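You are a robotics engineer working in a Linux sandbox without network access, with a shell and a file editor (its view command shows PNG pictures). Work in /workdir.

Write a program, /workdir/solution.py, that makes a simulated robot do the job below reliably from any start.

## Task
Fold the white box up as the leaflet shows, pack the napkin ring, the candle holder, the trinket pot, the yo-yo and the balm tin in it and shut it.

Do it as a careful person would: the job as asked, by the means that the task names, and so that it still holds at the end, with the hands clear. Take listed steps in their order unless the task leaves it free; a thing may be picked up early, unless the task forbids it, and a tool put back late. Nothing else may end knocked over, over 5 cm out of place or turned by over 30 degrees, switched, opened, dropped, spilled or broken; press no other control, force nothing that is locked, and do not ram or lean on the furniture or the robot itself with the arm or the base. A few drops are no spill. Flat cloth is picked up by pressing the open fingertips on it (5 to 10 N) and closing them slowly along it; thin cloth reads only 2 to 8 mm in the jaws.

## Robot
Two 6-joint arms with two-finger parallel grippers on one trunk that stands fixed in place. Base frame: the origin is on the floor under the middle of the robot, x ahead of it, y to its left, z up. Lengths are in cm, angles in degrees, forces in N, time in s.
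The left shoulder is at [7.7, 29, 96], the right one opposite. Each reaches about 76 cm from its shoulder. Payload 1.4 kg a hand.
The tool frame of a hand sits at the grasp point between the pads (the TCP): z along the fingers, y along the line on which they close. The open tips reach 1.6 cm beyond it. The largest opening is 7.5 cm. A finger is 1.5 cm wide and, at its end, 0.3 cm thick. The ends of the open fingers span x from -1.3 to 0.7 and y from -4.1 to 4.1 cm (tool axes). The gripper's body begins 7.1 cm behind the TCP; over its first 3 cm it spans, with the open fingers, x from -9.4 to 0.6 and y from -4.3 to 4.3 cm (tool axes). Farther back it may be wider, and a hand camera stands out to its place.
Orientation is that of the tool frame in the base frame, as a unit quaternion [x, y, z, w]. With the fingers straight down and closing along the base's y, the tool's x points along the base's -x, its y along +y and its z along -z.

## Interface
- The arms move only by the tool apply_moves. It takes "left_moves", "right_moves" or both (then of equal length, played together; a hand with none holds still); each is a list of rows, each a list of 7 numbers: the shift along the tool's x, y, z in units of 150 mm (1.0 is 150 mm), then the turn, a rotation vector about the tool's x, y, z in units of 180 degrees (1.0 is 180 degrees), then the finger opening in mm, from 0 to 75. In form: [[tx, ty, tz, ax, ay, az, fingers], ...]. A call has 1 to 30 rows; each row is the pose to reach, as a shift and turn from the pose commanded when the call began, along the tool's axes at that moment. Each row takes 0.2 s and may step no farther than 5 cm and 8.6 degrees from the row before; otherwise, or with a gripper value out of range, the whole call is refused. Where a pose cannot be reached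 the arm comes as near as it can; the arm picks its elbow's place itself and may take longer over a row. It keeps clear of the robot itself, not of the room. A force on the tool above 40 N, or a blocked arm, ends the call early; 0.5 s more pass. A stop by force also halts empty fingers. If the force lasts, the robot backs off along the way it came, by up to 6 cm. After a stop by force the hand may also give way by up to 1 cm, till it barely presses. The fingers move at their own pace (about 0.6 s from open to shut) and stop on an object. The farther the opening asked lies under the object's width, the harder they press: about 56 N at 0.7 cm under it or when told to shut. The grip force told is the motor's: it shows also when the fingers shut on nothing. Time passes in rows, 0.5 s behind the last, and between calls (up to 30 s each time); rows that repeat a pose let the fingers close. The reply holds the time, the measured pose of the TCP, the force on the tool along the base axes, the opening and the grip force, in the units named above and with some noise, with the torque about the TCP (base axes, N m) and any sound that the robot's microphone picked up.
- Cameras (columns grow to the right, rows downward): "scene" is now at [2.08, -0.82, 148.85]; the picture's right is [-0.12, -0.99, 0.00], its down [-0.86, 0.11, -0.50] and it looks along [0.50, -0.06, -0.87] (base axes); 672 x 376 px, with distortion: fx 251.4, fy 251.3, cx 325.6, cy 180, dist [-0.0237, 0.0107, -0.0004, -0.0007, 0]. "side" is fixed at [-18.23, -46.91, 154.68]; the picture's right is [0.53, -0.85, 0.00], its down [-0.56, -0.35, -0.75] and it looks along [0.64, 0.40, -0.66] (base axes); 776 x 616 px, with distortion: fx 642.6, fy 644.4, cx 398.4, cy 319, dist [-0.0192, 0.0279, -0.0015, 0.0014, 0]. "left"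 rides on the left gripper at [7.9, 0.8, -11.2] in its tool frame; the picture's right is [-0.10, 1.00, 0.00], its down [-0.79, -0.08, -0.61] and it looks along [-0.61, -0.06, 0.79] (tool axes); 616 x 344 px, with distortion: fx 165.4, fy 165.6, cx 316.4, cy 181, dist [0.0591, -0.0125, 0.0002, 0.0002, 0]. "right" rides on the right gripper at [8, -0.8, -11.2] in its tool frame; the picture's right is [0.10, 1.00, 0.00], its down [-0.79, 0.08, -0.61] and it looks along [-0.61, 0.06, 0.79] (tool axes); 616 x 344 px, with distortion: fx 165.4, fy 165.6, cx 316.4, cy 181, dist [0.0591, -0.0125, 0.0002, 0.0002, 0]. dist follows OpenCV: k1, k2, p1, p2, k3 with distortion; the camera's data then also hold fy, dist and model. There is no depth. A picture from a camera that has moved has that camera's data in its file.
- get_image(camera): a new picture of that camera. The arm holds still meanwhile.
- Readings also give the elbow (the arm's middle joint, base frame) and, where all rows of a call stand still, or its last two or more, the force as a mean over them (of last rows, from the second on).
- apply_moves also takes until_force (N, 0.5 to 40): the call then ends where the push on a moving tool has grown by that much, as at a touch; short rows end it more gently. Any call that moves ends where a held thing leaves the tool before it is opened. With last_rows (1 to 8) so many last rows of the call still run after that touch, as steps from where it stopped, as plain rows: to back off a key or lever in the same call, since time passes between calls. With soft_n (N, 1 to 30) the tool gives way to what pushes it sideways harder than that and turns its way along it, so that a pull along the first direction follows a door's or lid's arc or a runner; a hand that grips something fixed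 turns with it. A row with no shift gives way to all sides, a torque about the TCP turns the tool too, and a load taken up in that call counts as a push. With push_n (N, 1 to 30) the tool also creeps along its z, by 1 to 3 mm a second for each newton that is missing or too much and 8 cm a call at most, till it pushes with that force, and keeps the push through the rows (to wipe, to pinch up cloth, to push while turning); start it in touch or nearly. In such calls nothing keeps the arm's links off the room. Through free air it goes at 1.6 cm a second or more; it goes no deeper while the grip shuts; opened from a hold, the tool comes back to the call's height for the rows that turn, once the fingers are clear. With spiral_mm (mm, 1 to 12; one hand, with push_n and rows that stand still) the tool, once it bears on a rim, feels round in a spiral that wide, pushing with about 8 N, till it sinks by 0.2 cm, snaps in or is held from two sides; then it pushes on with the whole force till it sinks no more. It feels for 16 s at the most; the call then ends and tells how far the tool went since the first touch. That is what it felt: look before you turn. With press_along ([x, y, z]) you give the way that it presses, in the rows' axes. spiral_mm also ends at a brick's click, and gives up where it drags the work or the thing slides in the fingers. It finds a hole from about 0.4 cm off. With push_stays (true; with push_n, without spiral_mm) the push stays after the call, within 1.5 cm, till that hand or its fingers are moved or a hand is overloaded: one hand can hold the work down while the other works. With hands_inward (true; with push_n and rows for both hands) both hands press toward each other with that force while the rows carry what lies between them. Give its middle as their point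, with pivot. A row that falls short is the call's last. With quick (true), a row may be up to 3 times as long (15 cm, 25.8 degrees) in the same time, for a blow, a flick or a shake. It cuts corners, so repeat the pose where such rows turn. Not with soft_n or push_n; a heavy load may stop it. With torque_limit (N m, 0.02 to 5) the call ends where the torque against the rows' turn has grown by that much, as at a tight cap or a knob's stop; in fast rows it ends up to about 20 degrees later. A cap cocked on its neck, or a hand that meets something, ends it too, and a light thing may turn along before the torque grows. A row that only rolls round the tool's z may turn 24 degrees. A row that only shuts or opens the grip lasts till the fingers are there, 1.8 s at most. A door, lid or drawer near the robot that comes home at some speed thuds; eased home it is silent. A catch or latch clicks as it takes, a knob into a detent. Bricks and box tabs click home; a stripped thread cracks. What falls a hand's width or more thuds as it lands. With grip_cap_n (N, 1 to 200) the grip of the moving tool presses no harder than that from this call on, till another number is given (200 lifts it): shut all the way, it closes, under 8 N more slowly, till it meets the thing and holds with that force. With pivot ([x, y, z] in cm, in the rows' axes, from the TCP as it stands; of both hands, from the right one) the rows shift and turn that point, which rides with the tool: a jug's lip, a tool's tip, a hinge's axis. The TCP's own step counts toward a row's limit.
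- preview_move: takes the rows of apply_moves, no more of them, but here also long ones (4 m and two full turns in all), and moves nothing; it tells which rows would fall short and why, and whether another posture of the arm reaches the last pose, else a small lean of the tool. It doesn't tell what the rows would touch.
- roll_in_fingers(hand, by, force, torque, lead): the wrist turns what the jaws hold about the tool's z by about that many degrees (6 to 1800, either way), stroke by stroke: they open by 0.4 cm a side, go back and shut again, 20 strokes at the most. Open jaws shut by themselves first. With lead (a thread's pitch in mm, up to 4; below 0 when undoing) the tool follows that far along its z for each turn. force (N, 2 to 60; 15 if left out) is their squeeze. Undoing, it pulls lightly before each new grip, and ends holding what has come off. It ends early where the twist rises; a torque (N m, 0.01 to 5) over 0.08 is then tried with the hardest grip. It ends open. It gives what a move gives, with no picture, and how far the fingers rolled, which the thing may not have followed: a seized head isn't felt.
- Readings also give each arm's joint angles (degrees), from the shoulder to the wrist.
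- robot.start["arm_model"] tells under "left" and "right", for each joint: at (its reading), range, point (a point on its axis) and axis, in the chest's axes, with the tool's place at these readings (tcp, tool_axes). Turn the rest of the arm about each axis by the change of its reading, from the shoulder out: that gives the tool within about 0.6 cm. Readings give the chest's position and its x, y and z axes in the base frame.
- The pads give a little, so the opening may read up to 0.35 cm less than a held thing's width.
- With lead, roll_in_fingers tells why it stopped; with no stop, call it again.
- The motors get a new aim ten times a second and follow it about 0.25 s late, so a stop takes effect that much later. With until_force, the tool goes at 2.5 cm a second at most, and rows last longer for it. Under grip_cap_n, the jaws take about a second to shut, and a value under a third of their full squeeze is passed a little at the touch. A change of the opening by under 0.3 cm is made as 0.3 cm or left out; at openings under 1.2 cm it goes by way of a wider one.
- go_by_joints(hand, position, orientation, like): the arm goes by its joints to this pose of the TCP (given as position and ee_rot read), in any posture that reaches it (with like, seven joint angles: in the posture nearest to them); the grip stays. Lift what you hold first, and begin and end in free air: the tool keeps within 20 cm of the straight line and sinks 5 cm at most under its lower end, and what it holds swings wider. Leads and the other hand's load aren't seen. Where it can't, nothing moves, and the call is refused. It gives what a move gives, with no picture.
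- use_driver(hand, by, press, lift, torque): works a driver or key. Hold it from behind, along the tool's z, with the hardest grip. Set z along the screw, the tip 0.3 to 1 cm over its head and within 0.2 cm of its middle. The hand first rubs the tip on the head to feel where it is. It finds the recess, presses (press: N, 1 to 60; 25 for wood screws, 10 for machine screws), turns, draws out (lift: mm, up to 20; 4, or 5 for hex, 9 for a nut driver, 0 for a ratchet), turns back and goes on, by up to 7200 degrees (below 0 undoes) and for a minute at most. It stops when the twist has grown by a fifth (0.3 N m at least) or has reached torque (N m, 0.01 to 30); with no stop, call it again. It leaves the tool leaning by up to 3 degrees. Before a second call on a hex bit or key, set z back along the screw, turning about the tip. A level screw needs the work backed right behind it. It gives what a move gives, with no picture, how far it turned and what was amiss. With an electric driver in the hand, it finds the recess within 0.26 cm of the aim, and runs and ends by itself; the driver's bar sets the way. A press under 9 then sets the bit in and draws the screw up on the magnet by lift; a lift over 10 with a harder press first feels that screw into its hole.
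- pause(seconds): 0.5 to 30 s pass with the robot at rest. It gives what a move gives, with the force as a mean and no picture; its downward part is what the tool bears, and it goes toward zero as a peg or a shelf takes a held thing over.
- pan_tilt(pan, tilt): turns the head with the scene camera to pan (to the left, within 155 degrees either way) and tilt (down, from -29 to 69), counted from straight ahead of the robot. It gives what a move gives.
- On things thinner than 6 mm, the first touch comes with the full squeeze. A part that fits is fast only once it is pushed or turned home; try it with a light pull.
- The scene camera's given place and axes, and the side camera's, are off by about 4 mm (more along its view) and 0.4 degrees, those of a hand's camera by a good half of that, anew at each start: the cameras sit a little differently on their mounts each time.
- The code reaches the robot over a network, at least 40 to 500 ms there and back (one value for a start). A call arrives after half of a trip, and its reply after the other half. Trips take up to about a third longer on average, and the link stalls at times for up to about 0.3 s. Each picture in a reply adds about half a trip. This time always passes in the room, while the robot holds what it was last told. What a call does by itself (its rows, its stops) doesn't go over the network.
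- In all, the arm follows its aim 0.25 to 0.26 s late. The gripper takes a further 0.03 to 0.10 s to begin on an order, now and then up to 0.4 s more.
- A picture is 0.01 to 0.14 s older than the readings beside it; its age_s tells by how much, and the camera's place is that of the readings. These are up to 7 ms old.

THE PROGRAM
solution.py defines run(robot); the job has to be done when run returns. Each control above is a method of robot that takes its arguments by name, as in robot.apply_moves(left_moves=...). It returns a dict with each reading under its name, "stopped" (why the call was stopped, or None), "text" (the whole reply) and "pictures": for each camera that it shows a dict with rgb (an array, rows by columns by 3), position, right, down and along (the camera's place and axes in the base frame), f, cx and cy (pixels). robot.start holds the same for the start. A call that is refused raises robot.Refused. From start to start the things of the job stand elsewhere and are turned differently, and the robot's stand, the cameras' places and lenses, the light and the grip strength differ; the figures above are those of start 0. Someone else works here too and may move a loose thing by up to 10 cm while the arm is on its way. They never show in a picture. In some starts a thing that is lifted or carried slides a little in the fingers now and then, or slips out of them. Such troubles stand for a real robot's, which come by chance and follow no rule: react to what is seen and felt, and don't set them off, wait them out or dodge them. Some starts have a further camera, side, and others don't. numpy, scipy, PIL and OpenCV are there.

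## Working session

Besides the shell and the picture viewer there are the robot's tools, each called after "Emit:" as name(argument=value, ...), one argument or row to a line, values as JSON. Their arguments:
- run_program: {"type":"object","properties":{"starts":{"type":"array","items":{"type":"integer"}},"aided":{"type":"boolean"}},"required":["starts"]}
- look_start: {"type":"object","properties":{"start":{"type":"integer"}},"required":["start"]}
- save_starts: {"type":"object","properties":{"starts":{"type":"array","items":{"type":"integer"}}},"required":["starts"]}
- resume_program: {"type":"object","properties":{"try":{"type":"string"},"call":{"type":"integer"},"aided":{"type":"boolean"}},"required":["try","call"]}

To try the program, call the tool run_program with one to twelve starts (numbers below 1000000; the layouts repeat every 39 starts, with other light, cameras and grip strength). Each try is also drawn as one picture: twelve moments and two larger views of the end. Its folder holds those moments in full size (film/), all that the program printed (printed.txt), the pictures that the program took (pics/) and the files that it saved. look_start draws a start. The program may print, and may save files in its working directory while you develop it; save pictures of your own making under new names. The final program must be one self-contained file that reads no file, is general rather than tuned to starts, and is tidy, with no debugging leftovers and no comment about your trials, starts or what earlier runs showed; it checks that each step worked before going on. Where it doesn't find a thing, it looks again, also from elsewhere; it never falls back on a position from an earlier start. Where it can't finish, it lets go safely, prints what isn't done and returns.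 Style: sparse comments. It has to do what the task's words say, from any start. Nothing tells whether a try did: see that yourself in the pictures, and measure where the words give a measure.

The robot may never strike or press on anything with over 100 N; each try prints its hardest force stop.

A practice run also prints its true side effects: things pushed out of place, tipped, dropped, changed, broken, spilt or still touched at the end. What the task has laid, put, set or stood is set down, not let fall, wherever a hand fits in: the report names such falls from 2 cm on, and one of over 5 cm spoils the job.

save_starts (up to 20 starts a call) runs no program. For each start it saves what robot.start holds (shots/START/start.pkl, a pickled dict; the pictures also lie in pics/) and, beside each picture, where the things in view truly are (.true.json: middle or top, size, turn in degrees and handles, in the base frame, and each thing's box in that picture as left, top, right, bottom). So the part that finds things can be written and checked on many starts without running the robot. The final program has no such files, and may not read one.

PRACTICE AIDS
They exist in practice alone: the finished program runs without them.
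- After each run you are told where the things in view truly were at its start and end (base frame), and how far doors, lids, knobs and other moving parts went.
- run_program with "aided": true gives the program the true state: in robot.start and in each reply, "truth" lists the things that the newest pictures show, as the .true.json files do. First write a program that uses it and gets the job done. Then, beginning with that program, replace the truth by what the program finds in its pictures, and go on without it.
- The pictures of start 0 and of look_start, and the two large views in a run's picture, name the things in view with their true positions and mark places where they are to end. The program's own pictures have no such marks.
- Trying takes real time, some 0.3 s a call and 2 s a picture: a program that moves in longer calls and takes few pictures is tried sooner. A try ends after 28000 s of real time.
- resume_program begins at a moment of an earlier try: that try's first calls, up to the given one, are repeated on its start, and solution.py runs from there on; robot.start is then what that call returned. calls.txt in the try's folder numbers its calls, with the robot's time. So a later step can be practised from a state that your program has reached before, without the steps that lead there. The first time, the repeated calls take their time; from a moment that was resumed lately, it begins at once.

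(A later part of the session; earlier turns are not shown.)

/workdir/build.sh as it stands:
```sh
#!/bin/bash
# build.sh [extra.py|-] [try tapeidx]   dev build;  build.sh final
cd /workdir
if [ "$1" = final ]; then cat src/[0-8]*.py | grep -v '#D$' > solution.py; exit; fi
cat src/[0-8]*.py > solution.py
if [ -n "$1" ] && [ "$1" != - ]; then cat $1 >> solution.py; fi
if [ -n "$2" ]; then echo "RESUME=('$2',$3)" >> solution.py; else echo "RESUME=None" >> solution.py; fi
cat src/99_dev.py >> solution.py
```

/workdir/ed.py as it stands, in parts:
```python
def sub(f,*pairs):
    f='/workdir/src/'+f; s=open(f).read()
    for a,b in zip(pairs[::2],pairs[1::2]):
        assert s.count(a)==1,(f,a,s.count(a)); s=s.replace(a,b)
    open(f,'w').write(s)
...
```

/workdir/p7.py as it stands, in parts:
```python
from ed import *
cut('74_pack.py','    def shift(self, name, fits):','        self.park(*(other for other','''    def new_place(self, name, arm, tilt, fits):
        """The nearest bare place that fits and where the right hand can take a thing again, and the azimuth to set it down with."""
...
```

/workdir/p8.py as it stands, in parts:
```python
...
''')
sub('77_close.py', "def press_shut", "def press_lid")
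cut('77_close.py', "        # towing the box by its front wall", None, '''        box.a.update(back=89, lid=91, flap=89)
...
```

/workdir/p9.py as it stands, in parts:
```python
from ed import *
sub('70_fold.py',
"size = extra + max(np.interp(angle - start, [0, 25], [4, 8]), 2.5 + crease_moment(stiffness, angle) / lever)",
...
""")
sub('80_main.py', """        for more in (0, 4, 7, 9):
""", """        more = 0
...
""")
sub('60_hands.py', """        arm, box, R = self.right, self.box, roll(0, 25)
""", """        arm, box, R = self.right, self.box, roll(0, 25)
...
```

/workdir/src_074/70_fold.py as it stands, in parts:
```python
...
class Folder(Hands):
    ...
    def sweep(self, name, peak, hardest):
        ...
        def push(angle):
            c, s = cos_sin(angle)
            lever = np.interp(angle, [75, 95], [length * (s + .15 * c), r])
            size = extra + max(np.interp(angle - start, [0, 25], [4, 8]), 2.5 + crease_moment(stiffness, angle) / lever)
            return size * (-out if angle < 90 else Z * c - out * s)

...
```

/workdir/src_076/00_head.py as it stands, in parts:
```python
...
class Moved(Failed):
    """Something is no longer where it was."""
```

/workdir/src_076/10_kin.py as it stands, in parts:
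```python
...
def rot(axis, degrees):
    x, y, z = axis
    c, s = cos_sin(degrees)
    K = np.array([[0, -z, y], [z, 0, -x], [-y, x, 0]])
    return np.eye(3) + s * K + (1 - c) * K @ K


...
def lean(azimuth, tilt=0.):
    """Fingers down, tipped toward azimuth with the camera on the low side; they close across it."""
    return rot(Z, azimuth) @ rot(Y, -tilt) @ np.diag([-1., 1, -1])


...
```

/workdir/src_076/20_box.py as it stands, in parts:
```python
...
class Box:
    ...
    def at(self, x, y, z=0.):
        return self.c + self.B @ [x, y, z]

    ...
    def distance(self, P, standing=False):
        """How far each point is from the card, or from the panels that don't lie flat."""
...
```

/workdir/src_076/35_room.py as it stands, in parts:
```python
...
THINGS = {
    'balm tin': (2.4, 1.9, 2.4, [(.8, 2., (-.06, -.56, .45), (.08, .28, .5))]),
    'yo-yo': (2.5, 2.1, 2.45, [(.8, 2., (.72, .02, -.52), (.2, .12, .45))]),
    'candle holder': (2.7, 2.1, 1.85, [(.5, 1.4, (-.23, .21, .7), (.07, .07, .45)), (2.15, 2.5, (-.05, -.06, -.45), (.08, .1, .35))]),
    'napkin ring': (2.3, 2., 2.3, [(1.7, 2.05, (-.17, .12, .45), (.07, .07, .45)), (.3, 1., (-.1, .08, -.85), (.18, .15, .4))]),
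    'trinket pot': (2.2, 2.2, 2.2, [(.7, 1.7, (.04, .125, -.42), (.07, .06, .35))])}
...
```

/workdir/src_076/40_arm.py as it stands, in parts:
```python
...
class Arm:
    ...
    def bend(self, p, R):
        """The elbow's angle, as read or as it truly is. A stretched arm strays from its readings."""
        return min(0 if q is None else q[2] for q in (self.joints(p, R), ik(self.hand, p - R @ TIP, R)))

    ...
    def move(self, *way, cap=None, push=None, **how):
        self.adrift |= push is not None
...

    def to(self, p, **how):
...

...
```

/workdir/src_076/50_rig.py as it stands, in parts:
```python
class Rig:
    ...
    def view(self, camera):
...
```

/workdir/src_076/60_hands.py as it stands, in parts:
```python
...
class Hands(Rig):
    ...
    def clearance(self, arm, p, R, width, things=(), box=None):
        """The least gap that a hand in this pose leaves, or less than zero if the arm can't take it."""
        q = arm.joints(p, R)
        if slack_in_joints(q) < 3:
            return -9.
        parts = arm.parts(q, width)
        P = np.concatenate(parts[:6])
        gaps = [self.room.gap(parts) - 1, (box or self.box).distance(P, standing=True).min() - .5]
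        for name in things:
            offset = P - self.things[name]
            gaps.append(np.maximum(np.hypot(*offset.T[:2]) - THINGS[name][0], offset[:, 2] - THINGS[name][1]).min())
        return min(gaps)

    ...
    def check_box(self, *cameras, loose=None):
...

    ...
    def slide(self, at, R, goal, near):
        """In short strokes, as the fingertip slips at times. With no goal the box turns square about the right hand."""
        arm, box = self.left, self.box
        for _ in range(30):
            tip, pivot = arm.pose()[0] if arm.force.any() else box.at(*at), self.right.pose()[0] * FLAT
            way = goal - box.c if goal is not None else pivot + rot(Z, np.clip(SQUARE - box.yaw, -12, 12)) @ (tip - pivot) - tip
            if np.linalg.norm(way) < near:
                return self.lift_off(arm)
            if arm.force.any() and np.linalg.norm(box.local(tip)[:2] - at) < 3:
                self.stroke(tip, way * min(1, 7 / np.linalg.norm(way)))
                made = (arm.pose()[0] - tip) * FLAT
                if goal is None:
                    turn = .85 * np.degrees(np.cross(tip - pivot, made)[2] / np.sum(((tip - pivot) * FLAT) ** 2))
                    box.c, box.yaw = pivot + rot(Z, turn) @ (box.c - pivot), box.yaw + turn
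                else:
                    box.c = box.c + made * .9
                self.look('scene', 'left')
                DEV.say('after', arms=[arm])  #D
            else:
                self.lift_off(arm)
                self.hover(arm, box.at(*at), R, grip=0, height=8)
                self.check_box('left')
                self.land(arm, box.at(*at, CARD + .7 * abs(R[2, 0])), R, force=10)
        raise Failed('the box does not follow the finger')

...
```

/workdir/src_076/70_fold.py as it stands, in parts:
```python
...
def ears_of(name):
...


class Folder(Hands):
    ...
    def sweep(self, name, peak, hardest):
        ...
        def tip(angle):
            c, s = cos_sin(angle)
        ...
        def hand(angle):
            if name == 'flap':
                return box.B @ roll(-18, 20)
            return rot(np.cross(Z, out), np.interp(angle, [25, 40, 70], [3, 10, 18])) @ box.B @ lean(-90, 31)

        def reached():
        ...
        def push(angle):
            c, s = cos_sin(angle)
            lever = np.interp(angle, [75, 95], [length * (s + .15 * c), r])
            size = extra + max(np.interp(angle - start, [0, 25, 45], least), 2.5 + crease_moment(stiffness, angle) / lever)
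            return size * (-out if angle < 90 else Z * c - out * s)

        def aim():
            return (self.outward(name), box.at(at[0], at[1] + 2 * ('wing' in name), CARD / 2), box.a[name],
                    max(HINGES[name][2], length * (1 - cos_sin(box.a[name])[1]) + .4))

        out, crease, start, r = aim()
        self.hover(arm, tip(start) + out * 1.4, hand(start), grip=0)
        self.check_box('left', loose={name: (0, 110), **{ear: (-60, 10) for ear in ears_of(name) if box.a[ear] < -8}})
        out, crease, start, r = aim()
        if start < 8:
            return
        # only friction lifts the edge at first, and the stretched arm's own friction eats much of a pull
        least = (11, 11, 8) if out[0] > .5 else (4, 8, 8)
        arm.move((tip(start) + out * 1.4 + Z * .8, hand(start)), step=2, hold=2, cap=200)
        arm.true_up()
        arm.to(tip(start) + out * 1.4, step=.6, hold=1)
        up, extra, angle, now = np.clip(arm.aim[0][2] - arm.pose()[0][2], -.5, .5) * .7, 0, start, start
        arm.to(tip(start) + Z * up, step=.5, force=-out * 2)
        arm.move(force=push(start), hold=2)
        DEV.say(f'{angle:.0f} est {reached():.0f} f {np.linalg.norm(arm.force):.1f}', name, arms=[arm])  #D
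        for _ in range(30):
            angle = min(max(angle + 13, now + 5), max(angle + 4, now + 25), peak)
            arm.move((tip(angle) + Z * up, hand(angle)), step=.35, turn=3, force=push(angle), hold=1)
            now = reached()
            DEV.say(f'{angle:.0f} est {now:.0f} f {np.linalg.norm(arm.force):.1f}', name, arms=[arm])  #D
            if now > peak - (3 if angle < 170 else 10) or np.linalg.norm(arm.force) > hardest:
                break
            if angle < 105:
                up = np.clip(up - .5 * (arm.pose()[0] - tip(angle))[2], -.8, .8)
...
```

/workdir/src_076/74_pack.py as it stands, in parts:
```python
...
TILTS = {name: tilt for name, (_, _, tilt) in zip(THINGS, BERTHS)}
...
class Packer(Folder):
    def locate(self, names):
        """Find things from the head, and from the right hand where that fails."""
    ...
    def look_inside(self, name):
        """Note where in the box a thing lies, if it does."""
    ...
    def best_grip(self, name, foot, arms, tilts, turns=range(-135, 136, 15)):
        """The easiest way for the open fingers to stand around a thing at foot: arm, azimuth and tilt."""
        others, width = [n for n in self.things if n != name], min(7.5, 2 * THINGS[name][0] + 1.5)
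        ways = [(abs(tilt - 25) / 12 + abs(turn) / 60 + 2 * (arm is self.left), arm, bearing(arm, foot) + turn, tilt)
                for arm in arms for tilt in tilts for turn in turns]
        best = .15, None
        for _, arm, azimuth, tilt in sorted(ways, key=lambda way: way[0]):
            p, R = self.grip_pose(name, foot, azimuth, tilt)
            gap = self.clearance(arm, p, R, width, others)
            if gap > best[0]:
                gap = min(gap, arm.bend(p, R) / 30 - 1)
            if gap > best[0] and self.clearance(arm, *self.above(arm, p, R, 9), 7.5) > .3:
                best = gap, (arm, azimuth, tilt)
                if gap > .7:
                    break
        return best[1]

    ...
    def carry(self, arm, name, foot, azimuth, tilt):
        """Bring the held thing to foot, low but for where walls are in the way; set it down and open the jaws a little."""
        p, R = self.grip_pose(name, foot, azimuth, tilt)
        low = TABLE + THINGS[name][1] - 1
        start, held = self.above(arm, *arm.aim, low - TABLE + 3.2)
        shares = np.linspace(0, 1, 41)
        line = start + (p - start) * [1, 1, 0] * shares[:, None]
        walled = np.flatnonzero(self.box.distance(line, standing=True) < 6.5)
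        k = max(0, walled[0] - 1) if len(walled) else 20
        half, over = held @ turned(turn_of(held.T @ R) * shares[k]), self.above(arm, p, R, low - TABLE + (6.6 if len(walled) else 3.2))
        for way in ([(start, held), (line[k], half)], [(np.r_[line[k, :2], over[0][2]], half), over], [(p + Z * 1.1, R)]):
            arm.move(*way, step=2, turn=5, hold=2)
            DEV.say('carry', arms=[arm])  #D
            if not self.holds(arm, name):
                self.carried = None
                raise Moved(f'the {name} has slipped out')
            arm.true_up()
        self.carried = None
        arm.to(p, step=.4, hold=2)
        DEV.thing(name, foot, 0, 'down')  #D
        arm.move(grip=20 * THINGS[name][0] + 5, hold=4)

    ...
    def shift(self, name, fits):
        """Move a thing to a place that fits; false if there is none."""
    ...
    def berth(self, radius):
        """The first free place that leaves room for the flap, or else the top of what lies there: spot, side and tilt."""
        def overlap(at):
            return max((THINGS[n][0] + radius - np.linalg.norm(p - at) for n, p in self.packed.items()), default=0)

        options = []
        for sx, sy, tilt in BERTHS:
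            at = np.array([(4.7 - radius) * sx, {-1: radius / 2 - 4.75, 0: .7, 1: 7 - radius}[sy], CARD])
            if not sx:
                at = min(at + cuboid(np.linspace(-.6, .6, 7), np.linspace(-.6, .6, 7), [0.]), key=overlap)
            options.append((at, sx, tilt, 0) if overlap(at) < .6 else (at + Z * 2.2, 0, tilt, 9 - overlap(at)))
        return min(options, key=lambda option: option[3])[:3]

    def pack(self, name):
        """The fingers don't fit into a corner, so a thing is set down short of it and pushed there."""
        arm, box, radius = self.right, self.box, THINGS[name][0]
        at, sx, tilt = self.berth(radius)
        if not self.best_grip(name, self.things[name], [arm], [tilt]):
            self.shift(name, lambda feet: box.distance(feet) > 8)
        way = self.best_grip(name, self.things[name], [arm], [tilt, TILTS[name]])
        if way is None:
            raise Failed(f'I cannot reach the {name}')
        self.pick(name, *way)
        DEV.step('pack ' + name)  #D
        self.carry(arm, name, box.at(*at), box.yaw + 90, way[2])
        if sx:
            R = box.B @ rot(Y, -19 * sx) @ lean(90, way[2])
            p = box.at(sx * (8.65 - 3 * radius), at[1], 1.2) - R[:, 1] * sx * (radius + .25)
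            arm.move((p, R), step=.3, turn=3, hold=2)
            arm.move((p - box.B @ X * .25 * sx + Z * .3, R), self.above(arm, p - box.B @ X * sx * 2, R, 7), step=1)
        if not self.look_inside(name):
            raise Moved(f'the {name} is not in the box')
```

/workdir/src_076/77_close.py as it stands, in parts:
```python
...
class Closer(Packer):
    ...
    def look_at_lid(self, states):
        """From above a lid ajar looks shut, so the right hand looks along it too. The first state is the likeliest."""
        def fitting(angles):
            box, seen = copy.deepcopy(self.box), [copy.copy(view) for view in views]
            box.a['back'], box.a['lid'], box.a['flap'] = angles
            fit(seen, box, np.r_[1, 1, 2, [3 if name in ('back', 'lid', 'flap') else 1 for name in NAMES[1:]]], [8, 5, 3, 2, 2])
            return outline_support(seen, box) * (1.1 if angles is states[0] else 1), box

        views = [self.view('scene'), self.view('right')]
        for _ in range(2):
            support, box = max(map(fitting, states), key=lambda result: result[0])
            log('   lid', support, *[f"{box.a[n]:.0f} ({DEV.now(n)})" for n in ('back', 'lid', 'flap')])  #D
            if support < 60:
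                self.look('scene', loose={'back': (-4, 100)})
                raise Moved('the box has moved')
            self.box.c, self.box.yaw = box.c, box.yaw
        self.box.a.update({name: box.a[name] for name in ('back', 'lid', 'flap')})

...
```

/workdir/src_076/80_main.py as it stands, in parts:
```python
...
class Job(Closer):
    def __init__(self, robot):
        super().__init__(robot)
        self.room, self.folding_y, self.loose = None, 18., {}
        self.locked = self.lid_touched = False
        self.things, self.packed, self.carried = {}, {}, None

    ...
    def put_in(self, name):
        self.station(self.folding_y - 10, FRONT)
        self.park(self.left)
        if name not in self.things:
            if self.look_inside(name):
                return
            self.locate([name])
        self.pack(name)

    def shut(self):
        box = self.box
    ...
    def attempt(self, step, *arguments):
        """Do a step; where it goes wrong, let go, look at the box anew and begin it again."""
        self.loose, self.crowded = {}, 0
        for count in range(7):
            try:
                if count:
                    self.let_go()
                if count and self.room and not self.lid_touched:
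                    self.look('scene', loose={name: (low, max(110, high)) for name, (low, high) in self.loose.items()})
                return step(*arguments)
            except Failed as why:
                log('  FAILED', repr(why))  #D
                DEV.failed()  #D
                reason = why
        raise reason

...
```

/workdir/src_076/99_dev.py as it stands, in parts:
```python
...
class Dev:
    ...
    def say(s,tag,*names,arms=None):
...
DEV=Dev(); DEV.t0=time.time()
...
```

```bash
cd /workdir; cat > p10.py <<'EOF'
from ed import *
sub('70_fold.py',
"""        # only friction lifts the edge at first, and the stretched arm's own friction eats much of a pull
        least = (11, 11, 8) if out[0] > .5 else (4, 8, 8)
""","",
"""        arm.move(force=push(start), hold=2)
        DEV.say(f'{angle:.0f} est {reached():.0f} f {np.linalg.norm(arm.force):.1f}', name, arms=[arm])  #D
        for _ in range(30):""","        for _ in range(30):",
"np.interp(angle - start, [0, 25, 45], least)","np.interp(angle - start, [0, 25], [4, 8])",
"""            return rot(np.cross(Z, out), np.interp(angle, [25, 40, 70], [3, 10, 18])) @ box.B @ lean(-90, 31)
""","""            # on the far side the hand leans less, as that would stretch the arm
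            tilts = np.linspace(np.interp(angle, [25, 40, 70], [3, 10, 18]), 0, 13)
            options = [rot(np.cross(Z, out), tilt) @ box.B @ lean(-90, 31) for tilt in tilts]
            return next((R for R in options if arm.bend(tip(angle), R) > 52), options[-1])
""",
"""self.check_box('left', loose={name: (0, 110), **{ear: (-60, 10) for ear in ears_of(name) if box.a[ear] < -8}})""",
"""self.check_box('left', loose={name: (max(0, start - 14), start + 14), **{ear: (-60, 10) for ear in ears_of(name) if box.a[ear] < -8}})""")
sub('80_main.py',
"{name: (low, max(110, high)) for name, (low, high) in self.loose.items()}","{name: (min(0, low), max(110, high)) for name, (low, high) in self.loose.items()}",
"""        if name not in self.things:
            if self.look_inside(name):
                return
            self.locate([name])
        self.pack(name)
""","""        if name not in self.things:
            if not self.look_inside(name):
                self.locate([name])
            elif not (name == self.dropped and self.can_retake(name)):
                return
        self.pack(name)
""",
"self.things, self.packed, self.carried = {}, {}, None","self.things, self.packed, self.carried, self.dropped = {}, {}, None, None")
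sub('60_hands.py',
"""        for name in things:
            offset = P - self.things[name]
""","""        for name, foot in things:
            offset = P - foot
""")
sub('74_pack.py',
"""        others, width = [n for n in self.things if n != name], min(7.5, 2 * THINGS[name][0] + 1.5)
""","""        feet = {**self.things, **{n: self.box.at(*p) for n, p in self.packed.items()}}
        others, width = [item for item in feet.items() if item[0] != name], min(7.5, 2 * THINGS[name][0] + 1.5)
""",
"""                self.carried = None
                raise Moved(f'the {name} has slipped out')""","""                self.carried, self.dropped = None, name
                raise Moved(f'the {name} has slipped out')""",
"""        self.carried = None
        arm.to(p, step=.4, hold=2)""","""        self.carried = self.dropped = None
        arm.to(p, step=.4, hold=2)""",
"""            options.append((at, sx, tilt, 0) if overlap(at) < .6 else""","""            way = sx if overlap(at + X * sx * 1.8) < .3 else 0
            options.append((at, way, tilt, 0) if overlap(at) < .6 else""",
"""    def pack(self, name):
""","""    def can_retake(self, name):
        \"\"\"What has slipped into the box is set down anew if the fingers fit around it.\"\"\"
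        foot = self.box.at(*self.packed[name])
        if self.best_grip(name, foot, [self.right], TILTS.values()):
            self.things[name] = foot
            del self.packed[name]
        return name in self.things

    def pack(self, name):
""",
"""        if not self.best_grip(name, self.things[name], [arm], [tilt]):
            self.shift(name, lambda feet: box.distance(feet) > 8)
        way = self.best_grip(name, self.things[name], [arm], [tilt, TILTS[name]])
""","""        if name != self.dropped and not self.best_grip(name, self.things[name], [arm], [tilt]):
            self.shift(name, lambda feet: box.distance(feet) > 8)
        way = self.best_grip(name, self.things[name], [arm], [tilt]) or self.best_grip(name, self.things[name], [arm], TILTS.values())
""")
sub('77_close.py',
"""        views = [self.view('scene'), self.view('right')]
        for _ in range(2):
            support, box = max(map(fitting, states), key=lambda result: result[0])
""","""        views, support, box = [self.view('scene'), self.view('right')], 0, self.box
        for _ in range(2):
            support, box = max((support, box), *map(fitting, states), key=lambda result: result[0])
""")
EOF
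python3 p10.py; ./build.sh; cat dry3.py | head -70; cat t33.py
```

```text
# dry run of the whole job with vision stubbed; prints clearances per step
import sys,pickle,os,copy,numpy as np
from scipy.spatial import cKDTree
from dry2 import Fake,load,tr
Ls=pickle.load(open('/workdir/layouts.pkl','rb'))
SELF=[(0,.8,.3,5),(1,8.2,7.1,2.9),(2,1.5,.5,3),(3,-3.5,-5.8,6.7),(3,8.8,-12,1),(0,-23.8,1.6,9.3),(0,-5.5,-.7,4),(1,5.8,6.7,3.1),(2,-4.5,-2.4,3.6)]
SR=np.array([v[3] for v in SELF]); SK=np.array([v[0]==3 for v in SELF])
def one(s,only=None,quiet=False):
    G=load(); g=type('g',(),G); f=Fake(s); l=Ls[s]; Rig=G['Rig']; DEV=G['DEV']; rot=G['rot']; X,Y,Z=np.eye(3); TH=G['THINGS']
    def find(self,*a): self.box.c[:2]=l['box'][:2]; self.box.yaw=l['box'][2]; return True
    def room(self,view,box):
        self.xs,self.ys=np.arange(10,90,.5),np.arange(-55,60,.5); grid=np.stack(np.meshgrid(self.xs,self.ys,[74.],indexing='ij'),-1)[:,:,0]
        x,y,a=l['leaf']; over=np.maximum(0,abs(self.ys-y)-20.6); self.far=np.minimum(90,x-(self.ys-y)*np.tan(np.radians(a))+over*5)
        top=(grid[...,0]>max(21,min(l['front'],l['box'][0]-11)))&(grid[...,1]>max(-41,l['right']))&(grid[...,0]<self.far); self.right=l['right']
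        self.inland=G['distance_transform_edt'](top)/2; self.feet=grid[top&(grid[...,1]<40)]
    def look(self,*c,loose=None):
        for n in loose or {}:
            if DEV.tag.startswith('pry') and self.box.a[n]<10 and f.pried==DEV.tag: self.box.a[n]=22
            if DEV.tag.startswith('sweep') and n in DEV.tag and self.box.a[n]>40: self.box.a[n]=54 if n=='flap' else 91
            if DEV.tag.startswith('ease') and n in DEV.tag: self.box.a[n]=86
            f.pried=DEV.tag
        return 0
    def see(self,view,name,feet,*_): self.things[name]=np.r_[l['items'][name],74.] if name not in f.was else feet[np.linalg.norm(feet-np.r_[f.was[name]],axis=1).argmin()]; f.seen.add(name); return True
    f.seen=set(); f.was={}; _pick=G['Packer'].pick
    def pick(self,name,*a): f.was[name]=self.things[name]; _pick(self,name,*a)
    _shift=G['Packer'].shift
    def shift(self,name,*a):
        r=_shift(self,name,*a); f.was[name]=self.things[name]; return r
    G['Packer'].shift=shift
    G['Packer'].pick=pick
    def inside(self,name):
        self.hover(self.right,*self.box.pose(0,0,0,G['lean'](90,29)),grip=75,height=11); sx,sy,_=G['BERTHS'][list(TH).index(name)]; self.packed[name]=np.array([3.9*sx,4.2*sy,.3]); return True
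    G['Packer'].look_inside=inside
    OFF=eval(os.environ.get('OFF','None')); _drag=G['Hands'].drag
    def drag(self,*a):
        _drag(self,*a)
        if OFF: self.box.c=self.box.c+[OFF[0],OFF[1],0]; self.box.yaw=OFF[2]
    G['Hands'].drag=drag
    G['Hands'].stroke=lambda self,tip,way:self.left.to(self.left.aim[0]+way*[1,1,0],step=.7)
    G['Closer'].find_lid=lambda *a:0; G['Closer'].look_at_lid=lambda self,states:self.box.a.update(back=90,lid=58)
    def sight(self,*a):
        if os.environ.get('ERR'):
            F=pickle.load(open('/workdir/truefit.pkl','rb')); k=s if os.environ['ERR']=='own' else int(os.environ['ERR'])
            for a in self.arms:
                if (k,a.hand) in F: a.error=F[k,a.hand][0]; a.aim=a.pose(a.q)
        return 1
    f.pried=0; Rig.find_box=find; Rig.sight=sight; Rig.look=look; Rig.view=lambda *a:0; G['Room'].__init__=room; G['Packer'].see=see; G['Packer'].holds=lambda *a:True
    def spheres(h,q):
        p,R,J,_=G['chain'](h,q); sg=G['SIDE'][h]; A=rot(Z,-sg*q[0])@rot(Y,q[1]+q[2]-90); W=A@rot(Y,q[3]); V=W@rot(Z,sg*(q[4]-90))
        F=[(A,J[3]),(W,J[3]),(V,J[4]),(R,p)]; return np.array([F[k][1]+F[k][0]@[x,0,z] for k,x,z,r in SELF])
    OUT={}
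    def hook(r,kw):
        j=DEV.rig; tag=DEV.tag
        for h in G['SIDE']:
            if h+'_moves' in kw and kw[h+'_moves'][-1][6]==0 and tag.startswith(('pry','lift')): r[h+'_width']=5.2 if tag[0]=='p' else .3
        if tag=='front' and kw['right_moves'][-1][6]==0: r['right_width']=1.2
        if tag=='seat': r['heard']='click, click' if j.right.grip==12.5 else ''
        if j.room is None or only is None or not tag.startswith(only): return
        o=OUT.setdefault(tag,{}); n=len(next(iter(DEV.chunk.values())))
        def note(k,d,w=''):
            if d<o.get(k,(99,))[0]: o[k]=(round(float(d),1),w)
        for i in range(n-1,-1,-2):
            P={};S={}
            for a in j.arms:
                q,w=(DEV.chunk[a.hand][i][7:],DEV.chunk[a.hand][i][6]/10) if a.hand in DEV.chunk else (a.q,a.grip/10)
                parts=a.parts(q,w); P[a.hand]=np.concatenate(parts[:6]); S[a.hand]=spheres(a.hand,q); H=P[a.hand]
                if a.hand not in DEV.chunk: continue
                m=np.minimum(q-G['LIMITS'][:,0],G['LIMITS'][:,1]-q); note('lim',m.min()/4,a.hand[0]+str(m.argmin()+1))
                note('leaf',j.room.to_leaflet(np.concatenate(parts[:6]+parts[8:])),a.hand[0])
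                note('plat',np.linalg.norm(np.maximum(0,np.c_[H[:,0]-17.3,abs(H[:,1])-45.5,abs(H[:,2]-86.5)-3]),axis=1).min(),a.hand[0])
from vs import *
import sys,re
for run in sys.argv[2:]:
    L=open(f'/workdir/runs/{run}/log.txt').read(); a=int(re.search(r'== sweep '+sys.argv[1]+r' #(\d+)',L).group(1))
    tape=pickle.load(open(f'/workdir/runs/{run}/tape.pkl','rb')); S=pickle.load(open(f'/workdir/runs/{run}/shots.pkl','rb'))
    s=[x for x in S if x['n']>a][0]; box=Box(); box.c,box.yaw,box.a=s['box']; E={h:e for h,q,e,w in s['arms']}
    print(run,E['left'][:6].round(1)); k=0
    for i in range(s['n']+1,s['n']+14):
        name,kw,r=tape[i]
        if name!='apply_moves': continue
        k+=1
        if k<3 or k>7: continue
        h='left'; q=ik(h,np.array(r[h+'_position']),Rot.from_quat(r[h+'_ee_rot']).as_matrix()); p,R=fk(h,q+E[h][:6]); z=box.B.T@R[:,2]
        T={t['name'][10:]:t.get('now') for t in r.get('truth',[])}
        print('  ',i,box.local(p+R@TIP+E[h][6:9]).round(2),'tilt xz',np.degrees(np.arctan2(-z[0],-z[2])).round(1),'q',q.round(0),T.get({'side R':'right side','wing R':'right lid wing'}[sys.argv[1]]))
```

```bash
cd /workdir; cat > p11.py <<'EOF'
from ed import *
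sub('74_pack.py',
"""        if name != self.dropped and not self.best_grip(name, self.things[name], [arm], [tilt]):
            self.shift(name, lambda feet: box.distance(feet) > 8)
        way = self.best_grip(name, self.things[name], [arm], [tilt]) or self.best_grip(name, self.things[name], [arm], TILTS.values())
""","""        if not self.best_grip(name, self.things[name], [arm], [tilt]):
            self.shift(name, lambda feet: box.distance(feet) > 8)
        way = self.best_grip(name, self.things[name], [arm], [tilt, TILTS[name]])
""","self.best_grip(name, foot, [self.right], TILTS.values())","self.best_grip(name, foot, [self.right], (22, 10, 0, 32))")
EOF
python3 p11.py; ./build.sh; (D=a ERR=own timeout 550 python3 dry3.py 18 30 > dry_a.txt 2>&1 &) ; D=b ERR=own timeout 550 python3 dry3.py 15 34 2>&1 | tail -8; sleep 20; tail -8 dry_a.txt
cat > x.py <<'EOF'
STOP='tow 39.0 -1.5'
EOF
cat src/[0-6]*.py src_076/70_fold.py src/74*.py src/77*.py src/8*.py x.py > sol_r.py; echo "RESUME=('076_start1110',344)" >> sol_r.py; cat src/99_dev.py >> sol_r.py; sed -n 343,348p runs/076_start1110/calls.txt | cut -c1-150
```

```text
15 y 18.0 tows 6 dry ok, t= 1274 shifts 3 drags 9
34 y 17.5 tows 3 dry ok, t= 1025 shifts 4 drags 1
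18 y 18.0 tows 2 dry ok, t= 911 shifts 0 drags 1
30 y 21.0 tows 2 dry ok, t= 1019 shifts 3 drags 1
343 622.0 s go_by_joints
344 626.1 s apply_moves
345 626.4 s get_image
346 632.0 s apply_moves
347 632.3 s get_image
348 636.2 s apply_moves
```

```bash
cd /workdir; cp sol_r.py solution.py; tail -c 300 x.py; grep -n "^RESUME" solution.py
```

```text
STOP='tow 39.0 -1.5'
1949:RESUME=('076_start1110',344)
```

Emit:
resume_program(
  try="076_start1110",
  call=344,
  aided=true,
)

```text
start 1110: the program ran to its end; ended at 808 s after 76 calls; force stops 0; side effects: balm tin was dropped, not set down; balm tin was let fall 5 cm into its place; picture: runs/077_start1110/film.png
truly, at the start (base frame, cm): white box middle [43.2, 14.3, 74.1], turned 0.0 degrees; napkin ring middle [43.9, -11.1, 75.0], turned 19.0 degrees; white box inside top [43.2, 14.5, 74.3], turned 0.0 degrees; candle holder middle [39.9, -19.8, 75.0], turned 83.0 degrees; trinket pot middle [32.2, -21.1, 75.1], turned 50.0 degrees; yo-yo middle [50.5, -20.5, 75.1], turned 174.0 degrees; balm tin middle [53.4, -11.1, 74.9], turned 50.0 degrees; white box left front ear middle [32.9, 3.9, 74.1], turned to -0.0 degrees (shut 90.0, open 0.0); white box left side middle [33.0, 14.4, 74.1], turned to -0.0 degrees (shut 90.0, open 0.0); white box front wall middle [43.1, 3.8, 74.1], turned to -0.0 degrees (shut 90.0, open 0.0); white box wall top middle [43.1, 1.0, 74.1], turned to -0.0 degrees (shut 90.0, open 0.0); white box inner wall middle [43.1, -1.9, 74.1], turned to -0.0 degrees (shut 90.0, open 0.0); white box left back ear middle [33.0, 24.8, 74.1], turned to 0.0 degrees (shut 90.0, open 0.0); white box back wall middle [43.2, 24.8, 74.1], turned to -0.0 degrees (shut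 90.0, open 0.0); white box right front ear middle [53.3, 3.8, 74.1], turned to -0.0 degrees (shut 90.0, open 0.0); white box right side middle [53.4, 14.3, 74.1], turned to -0.0 degrees (shut 90.0, open 0.0)
truly, at the end (base frame, cm): white box middle [39.6, 8.2, 74.1], turned 0.0 degrees; napkin ring middle [35.9, 4.8, 75.3], turned 73.0 degrees; white box inside top [39.6, 8.4, 74.3], turned 0.0 degrees; candle holder middle [43.6, 4.8, 75.3], turned 154.0 degrees; trinket pot middle [39.4, 9.0, 75.4], turned 91.0 degrees; yo-yo middle [36.0, 12.7, 75.4], turned -111.0 degrees; balm tin middle [43.1, 13.0, 75.2], turned -169.0 degrees; white box wall top middle [39.6, 0.6, 79.3], turned to 87.9 degrees (shut 90.0, open 0.0); white box inner wall middle [39.6, 1.0, 76.8], turned to 91.3 degrees (shut 90.0, open 0.0); white box front wall middle [39.6, 0.3, 76.7], turned to 89.4 degrees (shut 90.0, open 0.0); white box left side middle [31.9, 8.3, 76.7], turned to 89.4 degrees (shut 90.0, open 0.0); white box left front ear middle [34.8, 0.7, 76.7], turned to 89.6 degrees (shut 90.0, open 0.0); white box right side middle [47.3, 8.2, 76.7], turned to 89.4 degrees (shut 90.0, open 0.0); white box right front ear middle [44.3, 0.6, 76.7], turned to 89.6 degrees (shut 90.0, open 0.0); white box left back ear middle [34.8, 15.8, 76.7], turned to 90.2 degrees (shut 90.0, open 0.0); white box right back ear middle [44.5, 15.8, 76.7], turned to 89.0 degrees (shut 90.0, open 0.0)
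truly, parts that move: white box left front ear turns from 90 (shut) to 0 (open) degrees: -0 at the start, -58.1 to 165.3 on the way, 89.6 at the end; white box left side turns from 90 (shut) to 0 (open) degrees: -0 at the start, -0 to 154.8 on the way, 89.4 at the end; white box front wall turns from 90 (shut) to 0 (open) degrees: -0 at the start, -0.2 to 90.5 on the way, 89.4 at the end; white box wall top turns from 90 (shut) to 0 (open) degrees: -0 at the start, -0.5 to 90.7 on the way, 87.9 at the end; white box inner wall turns from 90 (shut) to 0 (open) degrees: -0 at the start, -0 to 127.1 on the way, 91.3 at the end; white box left back ear turns from 90 (shut) to 0 (open) degrees: 0 at the start, -58.1 to 162.8 on the way, 90.2 at the end; white box back wall turns from 90 (shut) to 0 (open) degrees: -0 at the start, -0 to 0.2 on the way, 0 at the end; white box right front ear turns from 90 (shut) to 0 (open) degrees: -0 at the start, -30.4 to 164.9 on the way, 89.6 at the end
CRASH
```

```bash
cd /workdir; grep -c "REPLAY DIFF" runs/077_start1110/log.txt; grep -A40 "pack balm tin" runs/077_start1110/log.txt | cut -c1-180 | head -50; tail -8 runs/077_start1110/log.txt | cut -c1-200
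```

```text
0
== pack balm tin #335 t=608 real=531
     carry | r [ 12.23 -14.85   4.04] e[ 0.17  0.06 -0.06] F[-2.9, -1.1, -1.0] w4.64 17.3 
  !! stopped in row 15 (right hand): the held thing left the tool; the commanded pose is now the measured one
     carry | r [2.39 4.69 7.46] e[ 0.09  0.09 -0.04] F[-5.0, -3.8, 0.1] w0.0 37.9 
  FAILED Moved('the balm tin has slipped out')
   #345 look s 0.99/283 moved 0.02 [39.1   7.99] -0.2 err [-0.   -0.01] -0.2
   #347 look r 0.93/138 moved 0.13 [39.01  8.01] -0.1 err [-0.09  0.01] -0.1
   #347 inside balm tin [43.82  8.91 74.3 ] 0.70 err [0.02 0.21] in box [4.7 0.7 1.1] tilt 0
== pick balm tin right 1 33 #347 t=651 real=544
   #349 right balm tin [56.02 21.51 74.3 ] 0.07 err [12.22 12.81] in box [4.7 0.7 1.1] tilt 0
   #349 right balm tin [43.78  8.87 74.3 ] 0.71 err [-0.02  0.17] in box [4.7 0.7 1.1] tilt 0
     gripped | r [4.79 0.91 0.98] e[ 0.03  0.05 -0.22] F[0.9, 3.1, 1.7] w4.67 10.4 
== pack balm tin #352 t=663 real=552
     carry | r [4.79 0.94 3.88] e[ 0.03  0.08 -0.22] F[0.7, 0.3, -3.5] w4.67 10.4 
     carry | r [2.32 4.5  7.5 ] e[ 0.02 -0.1   0.  ] F[1.2, 1.8, -0.2] w4.67 10.1 
     carry | r [2.27 4.43 2.29] e[-0.03 -0.17 -0.01] F[-0.2, 1.1, 1.2] w4.67 10.4 
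   #356 down balm tin [41.32 12.61 74.3 ] 0.00 err [0.02 0.21] in box [2.2 4.4 1.4] tilt 1
   #362 look r 0.93/143 moved 0.58 [39.53  8.23] 0.0 err [-0.07  0.03] 0.0
   #362 inside balm tin [42.52 12.74 74.3 ] 0.79 err [-0.08  0.04] in box [3.  4.5 1.1] tilt 0
== pick yo-yo right 12 33 #362 t=683 real=569
   #364 right yo-yo [ 50.22 -20.78  74.  ] 0.71 err [-0.28 -0.28] in box [ 10.9 -28.7   1. ] tilt 0
     gripped | r [ 10.95 -28.99   1.18] e[0.28 0.03 0.08] F[-3.9, -0.3, 1.6] w4.84 15.2 
== pack yo-yo #367 t=695 real=576
     carry | r [  5.32 -14.72   4.3 ] e[ 0.12  0.06 -0.  ] F[-4.1, -2.1, 1.3] w4.84 15.3 
     carry | r [-2.11  4.48  7.85] e[ 0.09 -0.02  0.15] F[-4.9, -4.5, 0.2] w4.84 15.5 
     carry | r [-2.34  4.4   2.54] e[-0.14 -0.1   0.04] F[-1.6, -2.0, 1.7] w4.84 15.0 
   #371 down yo-yo [37.32 12.73 74.3 ] 0.00 err [0.12 0.13] in box [-2.4  4.4  1.3] tilt 0
   #377 look r 0.92/128 moved 0.18 [39.64  8.23] -0.2 err [0.04 0.03] -0.2
   #377 inside yo-yo [36.06 12.74 74.3 ] 0.84 err [0.06 0.04] in box [-3.6  4.5  1.3] tilt 0
   #377 inside balm tin [43.26 13.01 74.3 ] 0.80 err [0.26 0.11] in box [3.4 4.7 1.1] tilt 0
== pick candle holder right 16 21 #377 t=717 real=593
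   #379 right candle holder [ 39.8  -19.96  74.  ] 0.71 err [-0.1  -0.16] in box [  0.3 -28.    0.9] tilt 0
     gripped | r [  0.26 -28.21   1.08] e[ 0.   -0.03 -0.02] F[1.2, 0.7, 2.4] w5.31 11.8 
== pack candle holder #382 t=728 real=600
     carry | r [  1.18 -14.51   4.44] e[-0.04  0.05  0.14] F[-4.5, -3.1, 1.0] w5.31 11.7 
     carry | r [ 1.93 -3.49  7.72] e[-0.07 -0.09  0.02] F[-5.0, -4.3, -0.8] w5.31 12.1 
     carry | r [ 2.07 -3.27  2.52] e[0.07 0.13 0.02] F[-0.8, -0.2, 1.2] w5.31 11.8 
   #386 down candle holder [41.63  4.82 74.3 ] 0.00 err [0.13 0.22] in box [ 1.9 -3.6  1.3] tilt 0
   #392 look r 0.91/135 moved 0.10 [39.69  8.14] -0.2 err [ 0.09 -0.06] -0.2
   #392 inside candle holder [42.68  4.83 74.3 ] 0.60 err [-0.02  0.03] in box [ 3.1 -3.4  1.2] tilt 0
   #392 inside balm tin [43.3  12.93 74.3 ] 0.81 err [ 0.2  -0.07] in box [3.5 4.8 1.1] tilt 0
   #392 inside yo-yo [36.1  12.65 74.3 ] 0.84 err [ 0.1  -0.05] in box [-3.6  4.5  1.3] tilt 0
== pick napkin ring right 26 21 #392 t=749 real=617
   #394 right napkin ring [ 43.72 -11.36  74.  ] 0.65 err [-0.18 -0.26] in box [  4.3 -19.3   0.9] tilt 0
     gripped | r [  4.16 -19.62   0.81] e[ 0.06 -0.13 -0.19] F[-0.8, 0.1, 2.0] w4.46 14.6 
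== pack napkin ring #397 t=760 real=624
     carry | r [  2.19 -14.7    4.29] e[0.05 0.03 0.09] F[-3.9, -2.7, 0.3] w4.46 14.9 
     carry | r [-2.53 -3.51  7.74] e[-0.13  0.09  0.14] F[-5.1, -2.9, -0.1] w4.46 15.1 
     carry | r [-2.57 -3.77  2.21] e[-0.17 -0.17 -0.19] F[-0.1, -0.4, 1.6] w4.46 14.8 
   #401 down napkin ring [37.28  4.55 74.3 ] 0.00 err [-0.02 -0.05] in box [-2.3 -3.6  1.2] tilt 1
    DEV.step(f'tow {x:.1f} {y:.1f}', 'front', 'rim', 'inner', 'front ear L', 'front ear R')  #D
    ~~~~~~~~^^^^^^^^^^^^^^^^^^^^^^^^^^^^^^^^^^^^^^^^^^^^^^^^^^^^^^^^^^^^^^^^^^^^^^^^^^^^^^^
  File "solution.py", line 1961, in step
    if tag.startswith(globals().get('STOP','zz')): log('== STOP',s.rig.last['time_s']); raise RuntimeError('stop')
                                                                                        ^^^^^^^^^^^^^^^^^^^^^^^^^^
RuntimeError: stop

END real 661 cpu 21
```

```bash
cd /workdir; ls *.png | head -50
```

```text
--
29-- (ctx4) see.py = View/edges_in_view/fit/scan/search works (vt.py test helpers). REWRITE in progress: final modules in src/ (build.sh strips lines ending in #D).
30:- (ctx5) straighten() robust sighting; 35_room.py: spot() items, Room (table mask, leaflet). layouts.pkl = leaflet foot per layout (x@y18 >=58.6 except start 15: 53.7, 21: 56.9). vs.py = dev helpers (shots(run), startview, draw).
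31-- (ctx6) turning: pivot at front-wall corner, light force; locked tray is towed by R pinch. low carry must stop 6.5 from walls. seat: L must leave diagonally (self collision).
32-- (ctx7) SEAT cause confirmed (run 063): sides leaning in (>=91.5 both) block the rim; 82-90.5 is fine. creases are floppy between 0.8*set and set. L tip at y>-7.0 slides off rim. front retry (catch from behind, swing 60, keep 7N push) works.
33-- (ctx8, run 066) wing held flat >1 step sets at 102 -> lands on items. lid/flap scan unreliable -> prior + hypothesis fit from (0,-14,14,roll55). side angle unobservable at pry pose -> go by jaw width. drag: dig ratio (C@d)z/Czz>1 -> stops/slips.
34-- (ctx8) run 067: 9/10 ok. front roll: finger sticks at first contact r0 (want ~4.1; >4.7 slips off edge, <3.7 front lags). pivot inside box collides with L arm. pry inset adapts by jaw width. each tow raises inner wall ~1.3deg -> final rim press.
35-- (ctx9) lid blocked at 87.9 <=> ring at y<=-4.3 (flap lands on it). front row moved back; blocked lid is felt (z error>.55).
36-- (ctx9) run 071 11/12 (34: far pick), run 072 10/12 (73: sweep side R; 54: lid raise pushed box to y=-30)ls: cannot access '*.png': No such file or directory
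```

```bash
cd /workdir; ./build.sh; python3 -c "
for s in (1149,1188,1122,1161,1068,1107,1048,1087,1039,1040): print(s,s%39,end='; ')"
```

```text
1149 18; 1188 18; 1122 30; 1161 30; 1068 15; 1107 15; 1048 34; 1087 34; 1039 25; 1040 26; 
```

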